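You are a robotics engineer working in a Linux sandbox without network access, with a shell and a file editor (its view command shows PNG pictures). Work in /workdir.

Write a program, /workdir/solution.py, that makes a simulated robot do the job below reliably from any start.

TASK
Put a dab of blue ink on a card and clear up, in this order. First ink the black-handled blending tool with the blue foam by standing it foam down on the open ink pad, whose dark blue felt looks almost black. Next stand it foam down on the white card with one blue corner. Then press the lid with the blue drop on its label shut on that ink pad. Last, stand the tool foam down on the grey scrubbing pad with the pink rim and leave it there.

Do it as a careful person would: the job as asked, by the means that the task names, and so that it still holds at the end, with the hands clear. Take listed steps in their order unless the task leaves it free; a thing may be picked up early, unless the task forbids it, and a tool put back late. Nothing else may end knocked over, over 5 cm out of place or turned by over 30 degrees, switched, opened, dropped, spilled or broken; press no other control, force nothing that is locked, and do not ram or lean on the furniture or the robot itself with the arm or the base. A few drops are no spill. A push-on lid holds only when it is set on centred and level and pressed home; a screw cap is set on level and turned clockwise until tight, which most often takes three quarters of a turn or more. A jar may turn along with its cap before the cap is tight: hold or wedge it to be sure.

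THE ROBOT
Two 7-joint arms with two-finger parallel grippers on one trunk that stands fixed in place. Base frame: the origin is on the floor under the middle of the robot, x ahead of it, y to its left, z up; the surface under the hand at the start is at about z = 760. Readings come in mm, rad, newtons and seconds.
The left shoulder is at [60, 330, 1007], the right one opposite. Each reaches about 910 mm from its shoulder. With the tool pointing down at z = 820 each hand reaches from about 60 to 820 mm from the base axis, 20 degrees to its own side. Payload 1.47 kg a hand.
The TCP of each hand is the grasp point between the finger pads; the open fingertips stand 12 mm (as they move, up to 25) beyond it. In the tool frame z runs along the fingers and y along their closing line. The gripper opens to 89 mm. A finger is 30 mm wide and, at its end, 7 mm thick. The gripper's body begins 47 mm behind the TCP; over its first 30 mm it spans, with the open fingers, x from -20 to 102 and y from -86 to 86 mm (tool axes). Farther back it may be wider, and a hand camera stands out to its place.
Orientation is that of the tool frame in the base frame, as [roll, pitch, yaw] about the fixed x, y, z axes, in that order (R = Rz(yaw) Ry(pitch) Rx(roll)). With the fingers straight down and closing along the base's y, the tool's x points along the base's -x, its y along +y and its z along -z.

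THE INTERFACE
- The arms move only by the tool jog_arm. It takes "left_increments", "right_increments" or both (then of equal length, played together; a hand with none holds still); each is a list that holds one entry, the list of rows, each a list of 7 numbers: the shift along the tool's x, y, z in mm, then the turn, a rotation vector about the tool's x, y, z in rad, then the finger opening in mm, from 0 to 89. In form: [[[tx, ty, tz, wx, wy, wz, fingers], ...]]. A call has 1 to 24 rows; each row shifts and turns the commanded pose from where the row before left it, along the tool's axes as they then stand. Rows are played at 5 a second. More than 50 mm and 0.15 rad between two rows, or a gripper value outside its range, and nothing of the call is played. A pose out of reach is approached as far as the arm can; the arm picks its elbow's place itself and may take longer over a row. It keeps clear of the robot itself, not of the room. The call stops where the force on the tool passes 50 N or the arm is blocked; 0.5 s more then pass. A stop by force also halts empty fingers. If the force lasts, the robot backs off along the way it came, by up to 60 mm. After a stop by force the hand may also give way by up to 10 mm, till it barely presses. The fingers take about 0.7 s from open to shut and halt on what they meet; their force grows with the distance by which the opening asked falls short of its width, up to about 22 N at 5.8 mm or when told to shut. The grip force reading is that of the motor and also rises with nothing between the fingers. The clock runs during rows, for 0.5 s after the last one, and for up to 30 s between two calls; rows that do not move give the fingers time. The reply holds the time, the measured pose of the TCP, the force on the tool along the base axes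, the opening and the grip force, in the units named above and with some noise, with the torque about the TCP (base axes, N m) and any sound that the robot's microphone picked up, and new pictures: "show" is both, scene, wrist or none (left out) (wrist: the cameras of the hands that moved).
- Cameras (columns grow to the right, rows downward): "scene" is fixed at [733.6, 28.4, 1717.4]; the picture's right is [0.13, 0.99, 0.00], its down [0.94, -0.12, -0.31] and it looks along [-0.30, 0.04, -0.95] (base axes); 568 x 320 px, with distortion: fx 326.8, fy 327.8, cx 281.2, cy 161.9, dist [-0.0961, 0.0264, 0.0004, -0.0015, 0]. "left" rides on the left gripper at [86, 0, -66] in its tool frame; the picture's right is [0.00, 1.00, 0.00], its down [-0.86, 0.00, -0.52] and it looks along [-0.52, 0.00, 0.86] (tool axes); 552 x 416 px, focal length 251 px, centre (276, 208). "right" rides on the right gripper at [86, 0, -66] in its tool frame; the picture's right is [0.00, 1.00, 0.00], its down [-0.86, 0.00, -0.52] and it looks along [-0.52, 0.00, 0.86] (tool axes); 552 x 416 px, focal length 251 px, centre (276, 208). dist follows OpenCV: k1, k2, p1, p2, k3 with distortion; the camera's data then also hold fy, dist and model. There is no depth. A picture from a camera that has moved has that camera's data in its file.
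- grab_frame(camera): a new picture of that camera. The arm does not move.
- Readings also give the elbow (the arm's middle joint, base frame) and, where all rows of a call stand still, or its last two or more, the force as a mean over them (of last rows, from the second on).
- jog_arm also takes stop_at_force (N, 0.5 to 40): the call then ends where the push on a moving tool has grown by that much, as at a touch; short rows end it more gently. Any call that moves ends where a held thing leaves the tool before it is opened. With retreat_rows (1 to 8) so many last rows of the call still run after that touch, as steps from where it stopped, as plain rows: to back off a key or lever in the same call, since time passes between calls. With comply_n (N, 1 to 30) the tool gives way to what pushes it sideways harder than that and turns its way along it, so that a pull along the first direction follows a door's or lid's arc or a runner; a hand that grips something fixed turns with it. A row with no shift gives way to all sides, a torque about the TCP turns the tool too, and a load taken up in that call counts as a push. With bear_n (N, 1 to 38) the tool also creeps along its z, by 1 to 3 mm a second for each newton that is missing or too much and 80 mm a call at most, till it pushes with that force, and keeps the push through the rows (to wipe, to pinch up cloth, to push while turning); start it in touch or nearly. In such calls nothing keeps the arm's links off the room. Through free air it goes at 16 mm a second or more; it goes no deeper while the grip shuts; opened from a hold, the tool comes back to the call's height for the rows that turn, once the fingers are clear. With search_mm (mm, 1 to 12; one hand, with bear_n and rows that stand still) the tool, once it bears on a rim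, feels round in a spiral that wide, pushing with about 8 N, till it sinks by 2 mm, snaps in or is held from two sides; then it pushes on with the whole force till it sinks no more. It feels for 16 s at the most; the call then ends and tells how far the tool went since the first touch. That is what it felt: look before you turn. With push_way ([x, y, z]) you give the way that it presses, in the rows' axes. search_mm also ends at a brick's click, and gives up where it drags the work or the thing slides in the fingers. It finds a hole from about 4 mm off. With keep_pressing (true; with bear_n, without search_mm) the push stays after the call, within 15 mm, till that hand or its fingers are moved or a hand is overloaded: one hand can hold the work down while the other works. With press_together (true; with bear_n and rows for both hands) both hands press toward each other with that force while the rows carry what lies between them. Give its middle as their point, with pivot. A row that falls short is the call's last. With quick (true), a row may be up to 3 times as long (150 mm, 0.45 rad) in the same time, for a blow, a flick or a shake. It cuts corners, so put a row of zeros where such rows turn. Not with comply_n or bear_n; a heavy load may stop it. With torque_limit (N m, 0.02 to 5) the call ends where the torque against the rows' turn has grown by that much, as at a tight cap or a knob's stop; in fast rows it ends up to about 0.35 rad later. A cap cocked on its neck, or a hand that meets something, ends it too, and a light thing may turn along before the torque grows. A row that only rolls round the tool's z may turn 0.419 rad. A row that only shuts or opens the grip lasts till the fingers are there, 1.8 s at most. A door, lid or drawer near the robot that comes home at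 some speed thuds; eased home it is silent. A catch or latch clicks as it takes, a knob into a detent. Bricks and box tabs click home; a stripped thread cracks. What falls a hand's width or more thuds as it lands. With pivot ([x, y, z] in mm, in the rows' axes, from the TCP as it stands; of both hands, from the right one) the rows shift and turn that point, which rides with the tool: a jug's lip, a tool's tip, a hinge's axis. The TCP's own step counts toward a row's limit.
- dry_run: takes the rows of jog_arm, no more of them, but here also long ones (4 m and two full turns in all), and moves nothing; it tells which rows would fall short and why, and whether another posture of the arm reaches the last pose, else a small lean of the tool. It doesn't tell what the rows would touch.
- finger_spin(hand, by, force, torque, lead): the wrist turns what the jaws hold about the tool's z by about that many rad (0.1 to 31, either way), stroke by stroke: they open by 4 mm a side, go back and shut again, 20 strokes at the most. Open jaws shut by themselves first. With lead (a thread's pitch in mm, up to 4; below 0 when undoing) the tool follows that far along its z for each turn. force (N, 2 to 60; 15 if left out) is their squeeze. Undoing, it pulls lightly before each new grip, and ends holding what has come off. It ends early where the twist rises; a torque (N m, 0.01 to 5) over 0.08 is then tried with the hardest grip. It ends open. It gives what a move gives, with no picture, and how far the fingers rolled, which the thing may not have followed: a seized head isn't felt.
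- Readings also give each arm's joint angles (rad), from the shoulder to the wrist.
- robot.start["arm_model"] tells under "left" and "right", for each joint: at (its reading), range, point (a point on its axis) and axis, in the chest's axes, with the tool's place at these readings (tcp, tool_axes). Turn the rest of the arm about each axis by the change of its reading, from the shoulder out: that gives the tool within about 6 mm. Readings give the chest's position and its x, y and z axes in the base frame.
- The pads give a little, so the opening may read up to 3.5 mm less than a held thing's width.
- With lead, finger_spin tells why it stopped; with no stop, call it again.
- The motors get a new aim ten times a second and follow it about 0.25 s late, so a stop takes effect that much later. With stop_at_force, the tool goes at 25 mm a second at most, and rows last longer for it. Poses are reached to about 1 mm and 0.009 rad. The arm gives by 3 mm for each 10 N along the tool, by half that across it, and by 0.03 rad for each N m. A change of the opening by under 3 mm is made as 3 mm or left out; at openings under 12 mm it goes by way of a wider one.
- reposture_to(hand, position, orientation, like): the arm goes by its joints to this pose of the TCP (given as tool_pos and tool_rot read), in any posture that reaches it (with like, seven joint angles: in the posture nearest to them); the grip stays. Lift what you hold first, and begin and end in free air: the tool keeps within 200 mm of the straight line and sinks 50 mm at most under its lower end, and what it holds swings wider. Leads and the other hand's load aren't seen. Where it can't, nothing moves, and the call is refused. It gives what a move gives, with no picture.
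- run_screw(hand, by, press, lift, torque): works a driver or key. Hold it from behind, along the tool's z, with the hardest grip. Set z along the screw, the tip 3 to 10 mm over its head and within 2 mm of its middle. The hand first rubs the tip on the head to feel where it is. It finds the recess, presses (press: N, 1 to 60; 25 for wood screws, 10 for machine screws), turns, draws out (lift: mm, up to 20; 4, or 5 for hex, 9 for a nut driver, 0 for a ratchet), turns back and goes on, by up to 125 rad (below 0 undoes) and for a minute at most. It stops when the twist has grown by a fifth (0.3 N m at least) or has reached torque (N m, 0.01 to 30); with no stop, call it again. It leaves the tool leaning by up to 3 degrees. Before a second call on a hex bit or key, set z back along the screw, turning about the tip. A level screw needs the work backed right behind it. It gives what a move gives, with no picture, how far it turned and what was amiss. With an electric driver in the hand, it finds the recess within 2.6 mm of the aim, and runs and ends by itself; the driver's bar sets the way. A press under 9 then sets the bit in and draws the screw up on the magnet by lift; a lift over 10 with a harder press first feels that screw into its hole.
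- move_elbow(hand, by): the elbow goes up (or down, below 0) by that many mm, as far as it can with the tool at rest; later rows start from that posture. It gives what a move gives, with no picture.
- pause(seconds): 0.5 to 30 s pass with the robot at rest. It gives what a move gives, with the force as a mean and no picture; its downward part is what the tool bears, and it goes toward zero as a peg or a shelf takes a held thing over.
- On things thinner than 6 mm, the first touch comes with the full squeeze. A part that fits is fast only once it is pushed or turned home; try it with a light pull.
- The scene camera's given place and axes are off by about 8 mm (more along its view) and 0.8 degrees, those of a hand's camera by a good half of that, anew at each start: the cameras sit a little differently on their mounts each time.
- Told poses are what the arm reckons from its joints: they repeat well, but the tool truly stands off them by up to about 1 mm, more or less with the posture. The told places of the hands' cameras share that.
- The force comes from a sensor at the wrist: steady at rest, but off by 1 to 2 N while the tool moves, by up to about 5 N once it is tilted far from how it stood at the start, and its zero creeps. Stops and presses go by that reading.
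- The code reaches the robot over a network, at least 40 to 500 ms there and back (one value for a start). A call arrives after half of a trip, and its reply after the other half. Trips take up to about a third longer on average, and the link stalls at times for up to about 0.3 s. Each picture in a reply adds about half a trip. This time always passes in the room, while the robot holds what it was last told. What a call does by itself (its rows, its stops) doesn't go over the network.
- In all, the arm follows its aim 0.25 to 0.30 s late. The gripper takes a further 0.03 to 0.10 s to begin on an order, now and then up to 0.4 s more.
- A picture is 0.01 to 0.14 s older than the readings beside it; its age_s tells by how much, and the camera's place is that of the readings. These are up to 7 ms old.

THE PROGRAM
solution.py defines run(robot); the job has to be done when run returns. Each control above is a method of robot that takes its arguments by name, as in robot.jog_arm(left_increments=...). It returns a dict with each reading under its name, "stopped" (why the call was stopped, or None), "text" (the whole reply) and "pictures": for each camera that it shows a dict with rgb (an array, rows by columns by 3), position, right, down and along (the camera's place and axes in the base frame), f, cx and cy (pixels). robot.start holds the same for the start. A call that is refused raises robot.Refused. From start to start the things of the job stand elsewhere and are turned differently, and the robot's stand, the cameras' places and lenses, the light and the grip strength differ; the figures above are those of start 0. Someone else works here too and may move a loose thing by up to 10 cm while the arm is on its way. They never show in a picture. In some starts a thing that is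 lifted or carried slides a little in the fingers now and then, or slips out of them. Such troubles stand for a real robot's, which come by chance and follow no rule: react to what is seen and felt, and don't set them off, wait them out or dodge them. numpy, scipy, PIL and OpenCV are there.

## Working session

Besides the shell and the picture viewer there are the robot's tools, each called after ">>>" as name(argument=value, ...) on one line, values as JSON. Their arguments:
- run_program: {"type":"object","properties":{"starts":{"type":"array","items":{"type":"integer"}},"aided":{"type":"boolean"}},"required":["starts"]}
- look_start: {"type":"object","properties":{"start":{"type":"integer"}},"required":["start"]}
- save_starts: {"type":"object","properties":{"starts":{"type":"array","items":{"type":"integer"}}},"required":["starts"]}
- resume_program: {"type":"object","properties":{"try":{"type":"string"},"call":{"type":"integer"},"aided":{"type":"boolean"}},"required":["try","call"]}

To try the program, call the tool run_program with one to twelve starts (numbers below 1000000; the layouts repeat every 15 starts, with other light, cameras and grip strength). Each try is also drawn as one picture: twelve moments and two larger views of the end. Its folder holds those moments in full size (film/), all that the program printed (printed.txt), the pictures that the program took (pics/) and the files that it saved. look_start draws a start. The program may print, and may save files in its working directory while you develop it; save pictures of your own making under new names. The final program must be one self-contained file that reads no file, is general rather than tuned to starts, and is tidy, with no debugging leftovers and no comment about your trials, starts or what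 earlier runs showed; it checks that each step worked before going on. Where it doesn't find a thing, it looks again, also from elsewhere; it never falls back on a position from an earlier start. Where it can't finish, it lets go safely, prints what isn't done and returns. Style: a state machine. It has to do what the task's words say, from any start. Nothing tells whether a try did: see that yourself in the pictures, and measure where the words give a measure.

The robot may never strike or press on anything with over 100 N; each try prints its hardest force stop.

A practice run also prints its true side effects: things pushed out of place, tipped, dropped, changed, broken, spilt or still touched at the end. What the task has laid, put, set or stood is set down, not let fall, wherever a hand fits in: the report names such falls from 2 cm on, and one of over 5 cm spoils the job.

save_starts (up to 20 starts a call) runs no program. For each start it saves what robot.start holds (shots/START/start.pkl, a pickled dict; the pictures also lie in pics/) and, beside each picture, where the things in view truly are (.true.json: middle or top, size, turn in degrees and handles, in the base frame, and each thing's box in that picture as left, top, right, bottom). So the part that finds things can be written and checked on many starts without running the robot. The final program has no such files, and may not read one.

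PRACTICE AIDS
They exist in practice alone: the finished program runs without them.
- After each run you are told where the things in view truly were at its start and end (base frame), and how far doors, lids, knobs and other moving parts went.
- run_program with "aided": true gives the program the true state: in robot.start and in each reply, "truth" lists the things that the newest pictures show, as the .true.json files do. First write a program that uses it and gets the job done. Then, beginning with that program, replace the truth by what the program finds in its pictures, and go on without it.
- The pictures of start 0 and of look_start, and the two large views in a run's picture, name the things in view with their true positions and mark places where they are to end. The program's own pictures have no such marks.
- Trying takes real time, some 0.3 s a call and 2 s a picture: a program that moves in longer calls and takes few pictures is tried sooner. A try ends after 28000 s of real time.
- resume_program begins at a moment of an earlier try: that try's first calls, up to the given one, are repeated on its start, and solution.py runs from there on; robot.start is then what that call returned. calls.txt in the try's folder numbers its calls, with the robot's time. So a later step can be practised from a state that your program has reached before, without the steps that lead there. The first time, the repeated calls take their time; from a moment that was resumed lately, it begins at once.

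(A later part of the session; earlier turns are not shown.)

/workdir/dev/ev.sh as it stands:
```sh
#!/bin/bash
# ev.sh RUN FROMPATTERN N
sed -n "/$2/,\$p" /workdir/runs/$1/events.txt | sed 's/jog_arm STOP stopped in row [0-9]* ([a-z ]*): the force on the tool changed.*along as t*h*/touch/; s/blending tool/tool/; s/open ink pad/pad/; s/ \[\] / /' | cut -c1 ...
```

```bash
cd /workdir && for s in 3 5; do echo == $s; dev/ev.sh 015_start$s take_lid 40; done; grep -E 'press_lid' runs/015_start3/moves.txt | sed 's/ T .*//' | cut -d' ' -f1,5,12- | tail -14
```

```text
== 3
take_lid l call 36 t 94.7 pic 14
   before grasp lid [786.4, 153.1, 760.0] tilt 0.0 err [2.4, 2.1, 0.0] -0.2 truetilt 0
   gripped left 68.8 yaw,lean [-64.2, 24.0] off [-0.4, 0.2, 1.6]
seat_lid l call 42 t 105.3 pic 15
   in hand lid [582.0, 103.0, 789.9] tilt 0.9 err [2.0, 2.0, 0.9] 0.6 truetilt 0
      slid [0.3, 1.0, -0.8] [-1.0, 0.2, -0.7]
   follow pad [647.8, 121.7, 760.0] tilt 0.0 err [2.8, 2.7, 0.0] -0.2 truetilt 0
   traced pad [647.6, 121.5, 761.3] tilt 0.0 err [2.6, 2.5, 1.3] 0.0 truetilt 0
   in hand lid [649.8, 125.7, 794.1] tilt 7.0 err [1.8, 1.7, 1.1] -0.0 truetilt 7
      slid [-0.1, -0.1, 0.1] [0.5, 0.1, 0.3]
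   release at [644.6, 116.6, 768.3] tilt 0.4 yaw,lean [17.1, 24.2] F [-0.4, -0.2, 0.0] rel pad [-4.46, -4.0, 8.25]
inspect_lid l call 53 t 122.8 pic 17
   traced lid [645.8, 118.5, 767.5] tilt 0.6 err [2.8, 2.5, 1.5] -0.1 truetilt 0
press_lid l call 55 t 125.4 pic 18
   call 68 jog_arm STOP None heard: snap [647.5, 117.9, 804.3] F [-4.0, 2.2, 22.2] T [120.0, 100.0, 10.0] open 0.0
   pressed True snap True
inspect_lid l call 70 t 145.4 pic 19
   traced lid [645.8, 118.1, 766.6] tilt 0.6 err [2.8, 3.1, 1.6] -0.1 truetilt 0
>>> Done: press the lid shut on the ink pad
finish l call 73 t 149.3 pic 20
>>> All done.
== 5
take_lid l call 36 t 103.4 pic 14
   before grasp lid [785.1, 149.6, 760.0] tilt 0.0 err [1.1, -1.4, 0.0] -0.2 truetilt 0
   gripped left 68.8 yaw,lean [-64.2, 24.0] off [0.3, 0.5, 0.5]
seat_lid l call 41 t 114.5 pic 15
   in hand lid [542.6, 171.8, 787.3] tilt 0.1 err [0.6, -1.2, -0.7] 0.1 truetilt 0
      slid [-2.5, -1.6, -0.1] [-0.0, 0.1, -0.6]
   follow pad [588.4, 118.2, 760.0] tilt 0.0 err [0.4, -0.8, 0.0] 0.4 truetilt 0
   traced pad [588.9, 117.8, 759.4] tilt 0.0 err [0.9, -1.2, -0.6] 0.1 truetilt 0
   in hand lid [589.1, 113.4, 793.5] tilt 7.1 err [1.1, -0.6, -0.5] -0.3 truetilt 7
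      slid [0.0, 0.0, -0.0] [-0.1, 0.0, -0.1]
   release at [589.1, 124.6, 765.7] tilt 0.1 yaw,lean [-48.1, 23.6] F [0.4, -0.6, 0.3] rel pad [4.16, -4.84, 5.7]
inspect_lid l call 51 t 132.3 pic 17
   traced lid [589.3, 123.1, 765.9] tilt 0.7 err [0.3, -0.9, -0.1] 0.2 truetilt 0
press_lid l call 53 t 135.0 pic 18
   call 65 jog_arm STOP None heard: snap [590.1, 123.1, 803.0] F [-2.6, 1.8, 21.2] T [150.0, 210.0, -10.0] open 0.0
   pressed True snap True
inspect_lid l call 67 t 157.5 pic 19
   traced lid [590.0, 122.6, 764.6] tilt 1.1 err [1.0, -0.4, -0.4] 0.3 truetilt 0
>>> Done: press the lid shut on the ink pad
finish l call 70 t 161.9 pic 20
>>> All done.
56 3 890.3] off [0.1, -0.1, -0.2] F [-0.9, 0.0, -0.1]
57 9 841.0] off [0.3, -0.3, 0.0] F [-0.1, -0.1, 0.3]
59 3 826.0] off [0.0, 0.4, 0.0] F [-0.4, -0.1, 0.0]
60 3 809.0] off [0.0, 0.2, 0.4] F [0.0, -0.1, 0.2]
61 3 806.9] off [0.3, -0.2, -0.5] F [-0.2, -0.2, 0.2]
62 3 803.9] off [0.3, 0.0, 1.9] F [-0.2, 0.0, 2.7]
63 3 803.3] off [0.6, -0.3, 2.4] F [-0.4, 0.7, 6.3]
64 3 803.2] off [0.2, -0.4, 2.4] F [-1.7, 1.5, 9.2]
65 3 803.1] off [0.5, -0.4, 2.4] F [-1.6, 1.0, 13.3]
66 3 803.0] off [0.4, -0.3, 2.4] F [-0.8, 1.0, 15.7]
67 3 802.9] off [0.3, -0.4, 2.4] F [-1.5, 1.6, 19.0]
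68 3 802.8] off [0.4, -0.0, 1.5] F [-4.0, 2.2, 22.2]
69 3 801.8] off [1.2, -0.8, 2.5] F [-2.0, 1.8, 24.4]
70 9 826.8] off [-3.5, 2.7, -17.6] F [-0.2, -0.1, 0.3]
```

```bash
cd /workdir && ls && wc -l src/* && cat dev/build.sh && cat src/a_head.py src/b_things.py
```

```text
dev
pics
runs
shots
solution.py
src
start0
  104 src/a_head.py
   56 src/b_things.py
  363 src/c_vision.py
  197 src/d_arm.py
  530 src/e_job.py
 1250 total
#!/bin/bash
cd /workdir; cat src/a_head.py src/b_things.py src/c_vision.py src/d_arm.py src/e_job.py > solution.py
[ "$1" = dev ] && cat dev/hook.py >> solution.py
[ -n "$2" ] && cat dev/$2 >> solution.py
python -m py_compile solution.py && python -c "import solution" && wc -l solution.py; rm -rf __pycache__
"""Dab blue ink on a card and clear up.

The blending tool is stood on the open ink pad, then on the card; the lid is
pressed shut on the pad; the tool is left standing on the scrubbing pad.
Everything is found with the hand cameras, and looked at again just before it
is touched. Units are mm, rad and N; places are in the base frame.
"""
import contextlib
import functools
import itertools

import cv2
import numpy as np
from scipy.ndimage import gaussian_filter1d
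from scipy.optimize import least_squares, minimize
from scipy.spatial.transform import Rotation

UP = np.array([0.0, 0.0, 1.0])
rad = np.radians
norm = np.linalg.norm


class Trouble(Exception):
    """A step did not go as planned."""


# ------------------------------------------------------------------ geometry

def turn(vector):
    return Rotation.from_rotvec(vector).as_matrix()


def wrap(angle):
    return (angle + np.pi) % (2 * np.pi) - np.pi


def heading(yaw):
    return np.array([np.cos(yaw), np.sin(yaw), 0.0])


def bearing(vector):
    return np.arctan2(vector[1], vector[0])


def swing_to(axis):
    """The rotation vector that takes the vertical to this axis."""
    cross = np.array([-axis[1], axis[0], 0.0])
    return cross * np.arctan2(norm(cross), axis[2]) / max(norm(cross), 1e-9)


class Pose:
    """A place p and axes R. Calling it maps its own points to the outer frame."""

    def __init__(self, p, R=np.eye(3)):
        self.p, self.R = np.array(p, float), R

    def __call__(self, points):
        return np.asarray(points, float) @ self.R.T + self.p

    def __mul__(self, other):
        return Pose(self(other.p), self.R @ other.R)

    def inverse(self):
        return Pose(-self.p @ self.R, self.R.T)

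    def shifted(self, by):
        return Pose(self.p + by, self.R)

    def nudged(self, by, pivot):
        """Shifted by by[:3] and turned by by[3:] about its own point pivot."""
        R = turn(by[3:]) @ self.R
        return Pose(self(pivot) + by[:3] - R @ pivot, R)

    @property
    def yaw(self):
        return bearing(self.R[:, 0])

    @property
    def tilt(self):
        return norm(swing_to(self.R[:, 2]))


def level(p, yaw=0.0):
    return Pose(p, turn(yaw * UP))


def outline(length, width, corner, z, x=0.0, y=0.0):
    """The points of a rectangle with rounded corners."""
    points = []
    for quarter, (sx, sy) in enumerate(((1, 1), (-1, 1), (-1, -1), (1, -1))):
        middle = [x + sx * (length / 2 - corner), y + sy * (width / 2 - corner), z]
        points += [middle + corner * heading(rad(90 * quarter + a)) for a in (0, 22.5, 45, 67.5, 90)]
    return np.array(points)


def slab(length, width, corner, low, high):
    return np.vstack([outline(length, width, corner, z) for z in (low, high)])


def lathe(*profile):
    """A convex body of revolution, from (height, radius) pairs."""
    return np.vstack([outline(2 * r, 2 * r, r, z) for z, r in profile])


# -------------------------------------------------------------------- things

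class Thing:
    """What a thing looks like: convex parts (colour, points), from below upward.

    Its frame lies in the middle of its foot, with x along its length. A first
    part of a "not" colour is a margin around it. least is how well each colour
    has to agree with a picture. It is searched for as a patch of the key
    colour, key_size wide and key_height above the foot.
    """

    def __init__(self, name, size, parts, least, key, key_size, key_height):
        self.name, self.size, self.parts, self.least = name, np.array(size, float), parts, least
        self.key, self.key_size, self.key_height = key, key_size, key_height
        self.height = size[2]
        self.middle = np.array([0, 0, self.height / 2])
        self.body = [points for colour, points in parts if not colour.startswith('not')]


PAD = Thing('open ink pad', (96, 69, 16), [
    ('not black', slab(110, 83, 10, 0, 5)),
    ('black', slab(96, 69, 6, 0, 5)),
    ('black', slab(78, 51, 3, 5, 16))], (0.4, 0.65), 'black', 60, 8)
LID = Thing('lid', (96, 69, 14), [
    ('black', np.vstack([slab(96, 69, 6, 0, 5), outline(91, 64, 6, 14)])),
    ('not black', outline(80, 53, 2, 14)),
    ('blue', np.vstack([outline(22, 26, 11, 14, 23, -6), [[23, 19, 14]]]))], (0.0, 0.5, 0.3), 'blue', 22, 14)
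CARD = Thing('card', (140, 108, 1), [
    ('not pale', outline(156, 124, 8, 1)),
    ('pale', outline(140, 108, 0, 1))], (0.4, 0.8), 'pale', 100, 1)
SCRUBBER = Thing('scrubbing pad', (135, 95, 14), [
    ('pink', slab(135, 95, 9, 0, 13)),
    ('pale', outline(126, 86, 6, 14))], (0.3, 0.4), 'pale', 80, 14)
TOOL = Thing('blending tool', (33, 33, 78), [
    ('pale', lathe((0, 15), (5.2, 15.4))),
    ('black', lathe((5.2, 14.8), (8, 14.8))),
    ('tan', lathe((8, 15), (25.2, 15))),
    ('black', lathe((25.2, 9), (30.5, 5.2))),
    ('black', lathe((30.5, 5.2), (39, 4.2))),
    ('black', lathe((39, 4.2), (49, 5.5))),
    ('black', lathe((49, 5.5), (59, 7.7), (67, 8.4), (73.5, 7.3), (77.5, 3.5)))], (-1, 0.1, 0.4), 'tan', 22, 24)

LABEL = np.array([80.0, 53.0])         # on the lid
FLANGE = np.array([96.0, 69.0])        # the ink pad's foot
FLANGE_HEIGHT = 4
FELT = np.array([76.0, 49.0])
SEAT_HEIGHT = 6.4                      # of the lid's foot when it sits on the pad, not yet pressed
SLEEVE_CORNER = np.array([40.0, 26.5, 4.0])      # inside the lid, where it fits round the pad's rim
LID_OPENING = 82
DRUM = np.array([0.0, 0.0, 17.0])      # the middle of the tool's wooden part
BULB = np.array([0.0, 0.0, 68.0])      # where the tool's handle is thickest
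UPRIGHT = rad(15)                      # the most that a standing tool may seem to lean
LYING_TILT = rad(99)                   # it lies on its drum's edge and that bulb
LYING_HEIGHT = 16                      # of the middle of its drum
```

```bash
cd /workdir && cat src/c_vision.py
```

```text
# -------------------------------------------------------------------- vision

DESK_HUE = np.array([0.225, -0.21])    # log red/green and blue/green of the wood in white light


def fingertip(opening):
    """How far the fingertips stand beyond the TCP."""
    return float(np.interp(opening, [0, 14, 40, 69, 89], [24.5, 25.2, 24.2, 18.8, 12]))


def gripper_parts(opening):
    """The convex pieces of the gripper that its own camera sees."""
    gap, tip = opening / 2, fingertip(opening)
    sections = [(16, gap, gap + 7, tip), (16, gap, gap + 8, tip - 14), (16, gap, gap + 14, tip - 22),
                (16, gap, gap + 16, tip - 40), (22, gap - 3, gap + 28, tip - 44),
                (22, gap / 2, 0.6 * gap + 42, -52), (22, 0, 0.6 * gap + 42, -70)]
    for side in (-1, 1):
        rings = [[[x, side * y, z] for x in (-half, half) for y in (inner, outer)]
                 for half, inner, outer, z in sections]
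        for ring, following in zip(rings, rings[1:]):
            yield np.array(ring + following)
    yield np.array(list(itertools.product((-20, 30), (-50, 50), (-54, -70))))


def fill(image, pixels, value):
    hull = cv2.convexHull(np.round(8 * np.clip(pixels, -3000, 3000)).astype(np.int32))
    cv2.fillConvexPoly(image, hull, value, shift=3)


def sample(image, pixels):
    return cv2.remap(image, pixels.astype(np.float32), None, cv2.INTER_LINEAR)


def soften(image):
    return cv2.blur(cv2.blur(image, (71, 71)), (71, 71))


def disc(size):
    return cv2.getStructuringElement(cv2.MORPH_ELLIPSE, (int(size) | 1,) * 2)


def told_pose(picture):
    return Pose(picture['position'], np.array([picture[k] for k in ('right', 'down', 'along')]).T)


class View:
    """One picture of a hand camera: where it was taken from, and its colours."""

    def __init__(self, picture, lens, opening, mount, hue):
        self.rgb = np.asarray(picture['rgb'], np.float32)
        self.grey = self.rgb.mean(2)
        self.focal = picture['f']
        self.centre = np.array([picture['cx'], picture['cy']]) - 0.5
        self.told = told_pose(picture)
        self.hand = self.told * lens.inverse()
        self.remount(mount)
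        self.free = np.ones(self.grey.shape, np.uint8)
        self.hide(gripper_parts(opening), self.hand)
        self.read_colours(hue)

    def remount(self, mount):
        self.eye = self.told * Pose(mount[:3], turn(mount[3:]))

    def project(self, points):
        q = (points - self.eye.p) @ self.eye.R
        return self.centre + self.focal * q[..., :2] / np.maximum(q[..., 2:], 1e-3)

    def onto(self, pixels, z):
        """Where these pixels' rays meet the height z."""
        flat = (pixels - self.centre) / self.focal
        rays = np.concatenate([flat, np.ones_like(flat[..., :1])], -1) @ self.eye.R.T
        return self.eye.p + rays * (z - self.eye.p[2]) / np.minimum(rays[..., 2:], -1e-3)

    def hide(self, parts, pose):
        """Leave what these parts cover out of all later measuring."""
        covered = np.zeros_like(self.free)
        for points in parts:
            fill(covered, self.project(pose(points)), 1)
        self.free[cv2.dilate(covered, disc(7)) > 0] = 0

    def read_colours(self, hue):
        """Rate each pixel from -1 to 1 for each colour, with the desk as the standard."""
        r, g, b = cv2.split(np.log(cv2.GaussianBlur(self.rgb, (0, 0), 0.8) + 4))
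        hues = np.dstack([r - g, b - g])
        desk = self.free > 0
        self.hue = np.median(hues[desk], 0) if hue is None else hue
        desk &= np.abs(hues - self.hue).max(2) < 0.08
        weight = desk.astype(np.float32) + 0.02
        light = g - soften(np.where(desk, g, np.median(g[desk] if desk.any() else g)) * weight) / soften(weight)
        unclipped = np.clip((252 - self.rgb.min(2, keepdims=True)) / 15, 0, 1)
        red, blue = cv2.split(np.float32((hues - self.hue + DESK_HUE) * unclipped))
        warm, purple = (red - blue) / 2, red + blue
        self.bluish = blue - np.maximum(red, 0)
        tests = {
            'black': [(-0.05 - light - 2.4 * np.maximum(warm, 0)) / 0.2, (0.3 + warm) / 0.1],
            'pale': [(light + 0.25) / 0.2, (0.11 - warm) / 0.05, (0.25 - purple) / 0.1],
            'tan': [(light + 0.6) / 0.2, (warm - 0.07) / 0.04, (0.1 * np.maximum(light, 0) - 0.095 - purple) / 0.04],
            'blue': [(light + 0.8) / 0.2, (-0.15 - warm) / 0.08, (purple - 0.05) / 0.08],
            'pink': [(light + 1.0) / 0.2, (warm - 0.02) / 0.05, (purple - 0.22) / 0.1]}
        self.colour = {name: np.clip(np.min(terms, 0), -1, 1) for name, terms in tests.items()}


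def calibrate(views, spot):
    """Find the camera's mounting error and the desk's height from overlapping pictures.

    They are the values with which all pictures put the grain of the desk
    around spot in the same place.
    """
    half, patch = 260, 20
    grid = np.dstack(np.meshgrid(spot[0] + np.arange(-half, half), spot[1] + np.arange(-half, half)))
    told = np.r_[np.zeros(6), spot[2]]
    scale = np.array([1, 1, 1, 0.005, 0.005, 0.005, 1])
    guess = told
    for reach in (20, 10, 4):
        plans = []
        for view in views:
            view.remount(guess[:6])
            pixels = view.project(np.dstack([grid, np.full(grid.shape[:2], guess[6])]))
            plan = np.log(sample(view.grey, pixels) + 10)
            seen = sample(cv2.erode(view.free, disc(2 * reach + 5)), pixels)
            seen = cv2.erode(seen, np.ones((2 * patch + 7,) * 2, np.uint8), borderValue=0)
            plans.append((view, cv2.GaussianBlur(plan, (0, 0), 1.6) - cv2.GaussianBlur(plan, (0, 0), 6), seen))
        pairs = []
        for (one, plan, seen), (other, other_plan, other_seen) in itertools.combinations(plans, 2):
            matches = []
            wide = patch + reach
            for row, col in itertools.product(range(wide, 2 * half - wide - 1, patch), repeat=2):
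                if seen[row, col] and other_seen[row, col]:
                    match = match_patch(plan[row - patch:row + patch + 1, col - patch:col + patch + 1],
                                        other_plan[row - wide:row + wide + 1, col - wide:col + wide + 1])
                    if match:
                        here = np.r_[grid[row, col], guess[6]]
                        matches.append((one.project(here), other.project(here + np.r_[match[0], 0]), match[1]))
            if matches:
                pairs.append((one, other, *map(np.array, zip(*matches))))

        def misfit(x):
            for view in views:
                view.remount(x[:6])
            gaps = [np.einsum('nk,nkl->nl', (one.onto(a, x[6]) - other.onto(b, x[6]))[:, :2], weight).ravel()
                    for one, other, a, b, weight in pairs]
            return np.concatenate(gaps + [(x - told) / (10 * scale)])

        for loss in ('soft_l1', 'cauchy'):
            guess = least_squares(misfit, guess, loss=loss, x_scale=scale).x
    if abs(guess[6] - spot[2]) < 3:      # nothing speaks against the told height
        mount = least_squares(lambda x: misfit(np.r_[x, spot[2]]), guess[:6], loss='cauchy', x_scale=scale[:6]).x
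        guess = np.r_[mount, spot[2]]
    for view in views:
        view.remount(guess[:6])
    return guess[:6], guess[6]


def match_patch(patch, area):
    """Where the patch lies in the area, from its middle, with a 2 x 2 weight; or None."""
    scores = cv2.matchTemplate(area, patch, cv2.TM_CCOEFF_NORMED)
    _, best, _, (col, row) = cv2.minMaxLoc(scores)
    if best < 0.6 or min(col, row) == 0 or max(col, row) == len(scores) - 1:
        return None
    n = scores[row - 1:row + 2, col - 1:col + 2]
    mixed = (n[0, 2] + n[2, 0] - n[2, 2] - n[0, 0]) / 4
    sharpness = np.array([[2 * best - n[1, 0] - n[1, 2], mixed], [mixed, 2 * best - n[0, 1] - n[2, 1]]])
    if np.linalg.eigvalsh(sharpness)[0] < 1e-3:
        return None
    fine = np.linalg.solve(sharpness, [(n[1, 2] - n[1, 0]) / 2, (n[2, 1] - n[0, 1]) / 2])
    if np.abs(fine).max() > 1.5:
        return None
    return fine + [col, row] - len(scores) // 2, 2.5 * np.linalg.cholesky(sharpness / max(1 - best, 0.08))


class Matcher:
    """Tells how well a thing, drawn at some pose, agrees with the colours in some views."""

    def __init__(self, thing, views, near):
        self.thing, self.views = thing, views
        self.colours = list(dict.fromkeys(colour for colour, _ in thing.parts))
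        self.points = np.vstack([points for _, points in thing.parts])
        self.ends = np.cumsum([0] + [len(points) for _, points in thing.parts])
        self.ratings = [np.dstack([0 * view.grey] + [self.rating(view, colour, near) for colour in self.colours])
                        for view in views]

    def rating(self, view, colour, near):
        if colour.startswith('not'):
            return -view.colour[colour[4:]] * view.free
        rating = view.colour[colour] * view.free
        if self.thing is TOOL:      # against a wide patch of its own colour a part tells nothing
            radius = (23 if colour == 'tan' else 15) * view.focal / norm(near - view.eye.p)
            core = cv2.distanceTransform(np.uint8(rating > 0), cv2.DIST_L2, 5) > radius
            wide = cv2.distanceTransform(np.uint8(~core), cv2.DIST_L2, 5) < 1.2 * radius
            rating[wide & (rating > 0)] = 0.1
        return rating

    def drawings(self, pose):
        """For each view: the thing's colour numbers, their ratings, and which pixels are in sight."""
        for view, ratings in zip(self.views, self.ratings):
            pixels = view.project(pose(self.points))
            size = np.array(view.grey.shape[::-1])
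            low = np.clip(pixels.min(0), 0, size - 1).astype(int)
            high = np.clip(pixels.max(0) + 2, low + 1, size).astype(int)
            window = np.s_[low[1]:high[1], low[0]:high[0]]
            drawing = np.zeros((high - low)[::-1], np.uint8)
            from_above = pose.inverse()(view.eye.p)[2] > self.thing.middle[2] / 2
            for k in range(len(self.thing.parts))[::1 if from_above else -1]:
                number = self.colours.index(self.thing.parts[k][0]) + 1
                fill(drawing, pixels[self.ends[k]:self.ends[k + 1]] - low, number)
            yield drawing, np.take_along_axis(ratings[window], drawing[..., None], 2)[..., 0], view.free[window]

    def score(self, pose):
        """The pixels that agree, less those that do not."""
        return sum(rated.sum() for _, rated, _ in self.drawings(pose))

    def agreement(self, pose):
        """The mean rating of each colour's visible pixels, in the view where it is worst."""
        bins = len(self.colours) + 1
        return np.min([np.bincount(drawing.ravel(), rated.ravel(), bins)
                       / (np.bincount(drawing.ravel(), free.ravel(), bins) + 10)
                       for drawing, rated, free in self.drawings(pose)], 0)[1:]

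    def accepts(self, pose, share):
        """Is this share of the thing in sight, and does it look as it should?"""
        span = np.linspace(-0.45, 0.45, 7)
        points = pose(np.array(list(itertools.product(span, span, (0.1, 0.5, 0.9)))) * self.thing.size)
        sight = min(sample(view.free, view.project(points)[None]).mean() for view in self.views)
        return sight > share and all(self.agreement(pose) > self.thing.least)

    def refine(self, pose, ways):
        """Climb to the best pose; the rows of ways are first steps, as for Pose.nudged."""
        ways = np.array(ways, float)
        x = np.zeros(len(ways))
        for step in (1.0, 0.4):
            simplex = x + step * np.vstack([0 * x, np.eye(len(x))])
            x = minimize(lambda x: 5 * x @ x - self.score(pose.nudged(x @ ways, self.thing.middle)), x,
                         method='Nelder-Mead', options=dict(initial_simplex=simplex, xatol=0.04, fatol=np.inf, maxfev=250)).x
        return pose.nudged(x @ ways, self.thing.middle)


STEPS = np.diag([5, 5, 5, 0.12, 0.12, 0.12])
SLIDE = STEPS[[0, 1, 5]]
FREE_DOUBT = np.array([20, 20, 20, 0.5, 0.5, 0.5])
FLAT_DOUBT = np.array([20, 20, 20, 1e-4, 1e-4, 0.5])


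def tool_ways(pose):
    """The five ways in which the tool can be seen to move."""
    return np.vstack([STEPS[:3], np.c_[np.zeros((2, 3)), 0.12 * pose.R[:, :2].T]])


def patches(view, thing, floor):
    """The middles of the patches in a view that could be the thing's key colour."""
    z = floor + thing.key_height
    grid = np.dstack(np.meshgrid(np.arange(330, 950, 2.0), np.arange(-650, 650, 2.0), z))
    plan = sample(np.maximum(view.colour[thing.key], 0) * view.free, view.project(grid))
    width = int(thing.key_size / 2) | 1
    if thing is TOOL:      # the handle hides the middle of the drum; labels are of its colour, but wide
        plan = cv2.morphologyEx(cv2.medianBlur(plan, 3), cv2.MORPH_CLOSE, disc(width + 2))
        plan -= np.minimum(plan, cv2.dilate(cv2.erode(plan, disc(2 * width + 1)), disc(3 * width)))
    strength = cv2.blur(plan, (width, width)) - 0.8 * cv2.blur(plan, (2 * width + 1,) * 2)
    found = []
    while len(found) < (12 if thing is TOOL else 4):
        _, best, _, (col, row) = cv2.minMaxLoc(strength)
        if best < 0.12:
            break
        found.append(grid[row, col])
        cv2.circle(strength, (col, row), width, 0, -1)
    return found


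def guesses(thing, patch, floor):
    """The poses in which the thing would show its key colour at this patch."""
    foot = np.r_[patch[:2], floor]
    if thing is not TOOL:
        key = np.array([23, -3, 0]) if thing is LID else np.zeros(3)
        return [level(foot, yaw) * Pose(-key) for yaw in rad(np.arange(0, 360 if thing is LID else 180, 10))]
    lying = Pose([0, 0, LYING_HEIGHT], turn([0, LYING_TILT, 0])) * Pose(-DRUM)
    return [level(foot)] + [level(foot, yaw) * lying for yaw in rad(np.arange(0, 360, 12))]


def is_right_one(view, thing, pose, familiar):
    """Does it show the blue that tells it from others of its kind, as far as this view can tell?"""
    if thing is TOOL:
        if pose.tilt < UPRIGHT:
            return familiar
        eye = pose.inverse()(view.eye.p)
        foam = lathe(*itertools.product((-2, 0, 2), (12, 14, 16)))
        blue = np.sort(sample(view.bluish, view.project(pose(foam))[None])[0])[-6]
        return blue > (0.16 if eye[2] < 0 and norm(eye) < 280 else -0.06)
    if thing is CARD and not familiar:
        corners = np.stack([outline(140 - 2 * d, 108 - 2 * d, 0, 1)[::5] for d in (5, 8, 11)])
        blue = np.sort(sample(view.bluish, view.project(pose(corners))).mean(0))
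        return blue[3] - blue[2] > 0.06 and blue[2] - blue[0] < 0.08
    return True


def search(view, thing, desk, last=None):
    """The pose of the thing in a view, or None; last is where it was seen before."""
    floor = np.clip(last.p[2], desk, desk + PAD.height) if last and last.tilt < UPRIGHT else desk
    found = []
    for poses in [guesses(thing, patch, floor) for patch in patches(view, thing, floor)] + [[last]] * bool(last):
        matcher = Matcher(thing, [view], poses[0].p)
        pose = matcher.refine(max(poses, key=matcher.score), SLIDE)
        familiar = last is not None and norm(pose.p - last.p) < 200
        if matcher.accepts(pose, 0.7 if familiar else 0.9) and is_right_one(view, thing, pose, familiar):
            found.append((familiar + np.mean(matcher.agreement(pose)), pose))
    return max(found, key=lambda entry: entry[0])[1] if found else None


def trace(view, thing, pose, doubt):
    """Fit the lid's label or the pad's flange to its edges in a view, to a fraction of a pixel.

    doubt bounds the change of the pose, as for Pose.nudged. Gives None where the edges are not there.
    """
    half, margin, rising = (LABEL / 2, 4, -1) if thing is LID else (FLANGE / 2, 9, 1)
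    points, outward = [], []
    for axis, side in itertools.product((0, 1), (-1, 1)):
        normal, along = side * np.eye(3)[axis], np.eye(3)[1 - axis]
        faces_eye = pose.inverse()(view.eye.p) @ normal > half[axis]
        z = LID.height if thing is LID else 0 if faces_eye else FLANGE_HEIGHT
        for t in np.arange(margin - half[1 - axis], half[1 - axis] - margin, 1.5):
            points.append([half[axis] * normal + (t + d) * along + z * UP for d in (-0.5, 0, 0.5)])
            outward.append(normal)
    points, outward = np.array(points), np.array(outward)
    x = np.zeros(6)
    for reach in (7, 4, 2.5):
        pixels = view.project(pose.nudged(x, thing.middle)(points))
        beyond = view.project(pose.nudged(x, thing.middle)(points[:, 1] + outward)) - pixels[:, 1]
        normals = (pixels[:, 2] - pixels[:, 0])[:, ::-1] * [1, -1]
        normals *= (np.sign((normals * beyond).sum(1)) / norm(normals, axis=1))[:, None]
        offsets = np.arange(-reach - 1, reach + 1.1, 0.25)
        lines = [pixels[:, k, None] + offsets[:, None] * normals[:, None] for k in range(3)]
        profile = np.mean([sample(view.grey, line) for line in lines], 0)
        slope = rising * gaussian_filter1d(profile, 3, axis=1, order=1)
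        peak = slope[:, 4:-4].argmax(1) + 4
        before, at, after = (slope[np.arange(len(peak)), peak + d] for d in (-1, 0, 1))
        edge = offsets[peak] + 0.125 * (after - before) / np.maximum(2 * at - before - after, 1e-6)
        seen = sample(view.free, lines[1]).min(1) > 0
        good = seen & (at > 0.015 * profile.mean(1)) & (at >= np.maximum(before, after))
        target = pixels[:, 1] + edge[:, None] * normals

        def gaps(x):
            return ((view.project(pose.nudged(x, thing.middle)(points[:, 1])) - target) * normals).sum(1)[good]

        x = least_squares(lambda x: np.r_[gaps(x), x / doubt], x, loss='soft_l1' if reach > 5 else 'cauchy',
                          f_scale=0.4, x_scale=STEPS.diagonal()).x
    close = np.abs(gaps(x)) < 0.8
    if close.sum() < 0.7 * seen.sum() or np.abs(outward[good][close]).sum(0)[:2].min() < 15:
        return None
    return pose.nudged(x, thing.middle)


def find_in_hand(view, thing, expected):
    """The pose of a held thing, which may have slid or swung between the fingers; or None."""
    matcher = Matcher(thing, [view], expected.p)
    hand, between = view.hand, expected.inverse()(view.hand([0, 0, 15]))
    slips = [np.r_[hand.R @ [x, 0, z], hand.R[:, 1] * swing]
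             for x, z, swing in itertools.product((0, -7, 7), (0, -7, 7, 14), (0, -0.25, 0.25, -0.5, 0.5))]
    pose = max((expected.nudged(slip, between) for slip in slips),
               key=lambda pose: matcher.score(pose) - 20 * norm(pose.p - expected.p))
    if thing is LID:
        ways = np.array([np.r_[5 * hand.R[:, 0], 0, 0, 0], np.r_[5 * hand.R[:, 2], 0, 0, 0],
                         np.r_[0, 0, 0, 0.12 * hand.R[:, 1]]])
        return trace(view, LID, expected, FREE_DOUBT) or trace(view, LID, matcher.refine(pose, ways), FREE_DOUBT)
    pose = matcher.refine(pose, tool_ways(pose))
    return pose if matcher.accepts(pose, 0.3) else None
```

```bash
cd /workdir && cat src/d_arm.py
```

```text
# ---------------------------------------------------------------------- arms

REACH = 642                  # from the shoulder to the middle of the wrist, nearly stretched
WRIST_LENGTH = 247           # from the TCP back to the wrist's last bend
WRIST_OFFSET = 76            # of that bend from the hand's axis
ROLL_LIMIT = rad(158)
OPEN = 89


def attitude(yaw, lean):
    """The hand's axes with the camera on the side of yaw and the fingers leaning that way."""
    return turn(yaw * UP) @ turn([0, -lean, 0]) @ np.diag([1.0, -1.0, -1.0])


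def swing_and_twist(R):
    """The hand's axes as a swing away from straight down, followed by a twist about the vertical."""
    swing = swing_to(-R[:, 2])
    twist = bearing(turn(-swing) @ R[:, 0])
    return turn(-twist * UP) @ swing, twist


def angle_between(one, other):
    return np.arccos(np.clip((np.trace(one.R.T @ other.R) - 1) / 2, -1, 1))


def hand_at(point, R, own_point):
    """The pose with axes R that has its own_point at point."""
    return Pose(point - R @ own_point, R)


def finger_corner(opening):
    """The lowest point of the fingers of a leaning hand."""
    return np.array([-15.5, 0.0, fingertip(opening)])


@functools.lru_cache
def hand_points(opening):
    """Points that fill the fingers, and points that fill the rest of the hand."""
    def block(*limits):
        half = np.array(list(itertools.product(
            *(np.linspace(low, high, int((high - low) / 12) + 2) for low, high in limits))))
        return np.vstack([half, half * [1, -1, 1]])
    gap = opening / 2
    return block((-15.5, 15.5), (gap, gap + 8), (-20, fingertip(opening))), np.vstack([
        block((-20, 20), (gap, gap + 30), (-47, -20)), block((-20, 20), (0, gap + 42), (-80, -47)),
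        block((20, 102), (0, 45), (-90, -47)), block((-48, 48), (0, 55), (-170, -80))])


class Arm:
    """One arm with its gripper and camera, and what it holds."""

    def __init__(self, robot, name):
        self.robot, self.name, self.reply = robot, name, robot.start
        self.side = 1 if name == 'left' else -1
        self.shoulder = np.array(robot.start['chest position']) + [60, 330 * self.side, 0]
        self.lens = self.pose.inverse() * told_pose(robot.start['pictures'][name])
        self.mount, self.hue, self.calibrated = np.zeros(6), None, False
        self.grip = OPEN
        self.load = self.held = None      # the thing in the fingers, and its pose in the hand's frame
        self.parked = self.heard_snap = False

    def reading(self, name):
        return self.reply[f'{self.name}_{name}']

    @property
    def pose(self):
        return Pose(self.reading('tool_pos'), Rotation.from_euler('xyz', self.reading('tool_rot')).as_matrix())

    def direction(self, point):
        return bearing(point - self.shoulder)

    def roll(self, pose):
        """About how far the last joint is turned in this pose."""
        return wrap(swing_and_twist(pose.R)[1] - self.direction(pose([0, 0, -WRIST_LENGTH])))

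    def strain(self, pose):
        """0 for an easy pose, more toward the arm's limits, infinite beyond them."""
        wrist = pose.inverse()(self.shoulder) + [0, 0, WRIST_LENGTH]
        stretch = np.hypot(wrist[2], norm(wrist[:2]) - WRIST_OFFSET)
        roll = abs(self.roll(pose))
        if stretch > REACH or roll > ROLL_LIMIT:
            return np.inf
        return max(0, stretch - REACH + 50) / 25 + (roll / ROLL_LIMIT) ** 2

    def aimed_at(self, spot, distance, yaw, lean):
        """The pose in which the camera looks at the spot."""
        return hand_at(spot, attitude(yaw, lean), self.lens([0, 0, distance]))

    def way(self, start, goal, pivot):
        """Poses from start to goal, with the hand's point pivot going straight."""
        (swing, twist), (last_swing, last_twist) = swing_and_twist(start.R), swing_and_twist(goal.R)
        roll = self.roll(start)
        if norm(start.p - self.pose.p) < 5:      # near half a turn, only the joint tells which way round
            joint = self.side * self.reading('joint angles')[6]
            roll = joint + wrap(roll - joint)
        turned = wrap(last_twist - self.roll(goal) - twist + roll) + self.roll(goal) - roll
        count = 1 + int(max(norm(goal.p - start.p) / 40, (abs(turned) + norm(last_swing - swing)) / 0.13))
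        return [hand_at(start(pivot) + t * (goal(pivot) - start(pivot)),
                        turn((twist + t * turned) * UP) @ turn(swing + t * (last_swing - swing)) @ attitude(0, 0), pivot)
                for t in np.linspace(0, 1, count + 1)]

    def points(self):
        """Points that fill the hand and its load."""
        load = [self.held(points) for points in self.load.body] if self.load else []
        return np.vstack([*hand_points(round(self.reading('opening'))), *load])

    def play(self, poses, step=48, **options):
        """Go through the poses by rows of at most step mm. Tells why that was stopped, if so."""
        rows = []
        for before, pose in zip([self.pose] + poses, poses):
            change = before.inverse() * pose
            spin = Rotation.from_matrix(change.R).as_rotvec()
            count = 1 + int(max(norm(change.p) / step, norm(spin) / 0.145))
            rows += [np.r_[turn(-spin * k / count) @ change.p / count, spin / count, self.grip].tolist()
                     for k in range(count)]
        self.parked = False
        for first in range(0, len(rows), 24):
            self.reply = self.robot.jog_arm(**{f'{self.name}_increments': [rows[first:first + 24]]}, **options)
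            self.heard_snap |= 'snap' in self.reply['text']
            if self.reply['stopped']:
                break
        return self.reply['stopped']

    def move(self, *poses, within=6.0):
        """Move through free air and come to rest at the last pose."""
        goal = poses[-1]
        for _ in range(4):
            stopped = self.play([*poses, goal, goal])
            if self.load and (stopped or not self.holds()):
                self.play([self.pose] * 4)
                self.check_load()
            if stopped:
                raise Trouble(f'the {self.name} arm was stopped: {stopped}')
            if np.abs(self.pose.p - goal.p).max() < within:
                return
            poses = [goal]
        if norm(self.pose.p - goal.p) > 6:
            raise Trouble(f'the {self.name} arm fell short of its aim')

    def rise(self, by):
        self.move(self.pose.shifted(by * UP))

    def lower(self, z, force, creep):
        """Lower the TCP to z, the last creep mm slowly. Tells whether it met that force first."""
        start = self.pose
        heights = np.r_[np.arange(start.p[2], z + creep, -4.5), np.arange(min(z + creep, start.p[2]), z, -1.2), z, z]
        touched = self.play([start.shifted((h - start.p[2]) * UP) for h in heights[1:]], stop_at_force=force)
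        self.check_load()
        return bool(touched)

    def press(self, z, force):
        """Push down on something that the TCP meets at z, till it snaps or bears that force, and ease off.

        The arm bends under the load, so each step also gives way sideways. Tells whether the push was made.
        """
        idle, steps = np.array(self.reading('force')), []
        self.heard_snap = pushed = False
        while not pushed and len(steps) < 22 and self.pose.p[2] > z - 8:
            load = self.reading('force') - idle
            if load[2] > 8 and self.pose.p[2] > z + 5:
                break
            pushed = self.heard_snap or load[2] > force
            steps.append(np.r_[0.3 * load[:2], -2.5])
            if self.play([self.pose.shifted(steps[-1])] * 3):
                return False
        self.play([self.pose.shifted(-back) for back in np.cumsum(steps[::-1], 0)])
        return pushed

    def set_grip(self, opening):
        self.grip = opening
        self.play([self.pose] * 2)

    def take(self, thing, pose, least, most):
        """Shut the fingers on a thing that lies at pose and is least to most mm wide."""
        self.set_grip(0)
        if not least < self.reading('opening') < most:
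            raise Trouble(f'the fingers missed the {thing.name}')
        self.load, self.held = thing, self.pose.inverse() * pose

    def holds(self):
        return self.load is not None and self.reading('opening') > (55 if self.load is LID else 5)

    def check_load(self):
        if self.load and not self.holds():
            raise Trouble(f'the {self.load.name} slipped out of the fingers')

    def let_go(self):
        self.load = None
        self.set_grip(min(OPEN, max(self.grip, self.reading('opening') + 24)))

    def look(self):
        picture = self.robot.grab_frame(camera=self.name)['pictures'][self.name]
        view = View(picture, self.lens, self.reading('opening'), self.mount, self.hue)
        self.hue = view.hue
        return view
```

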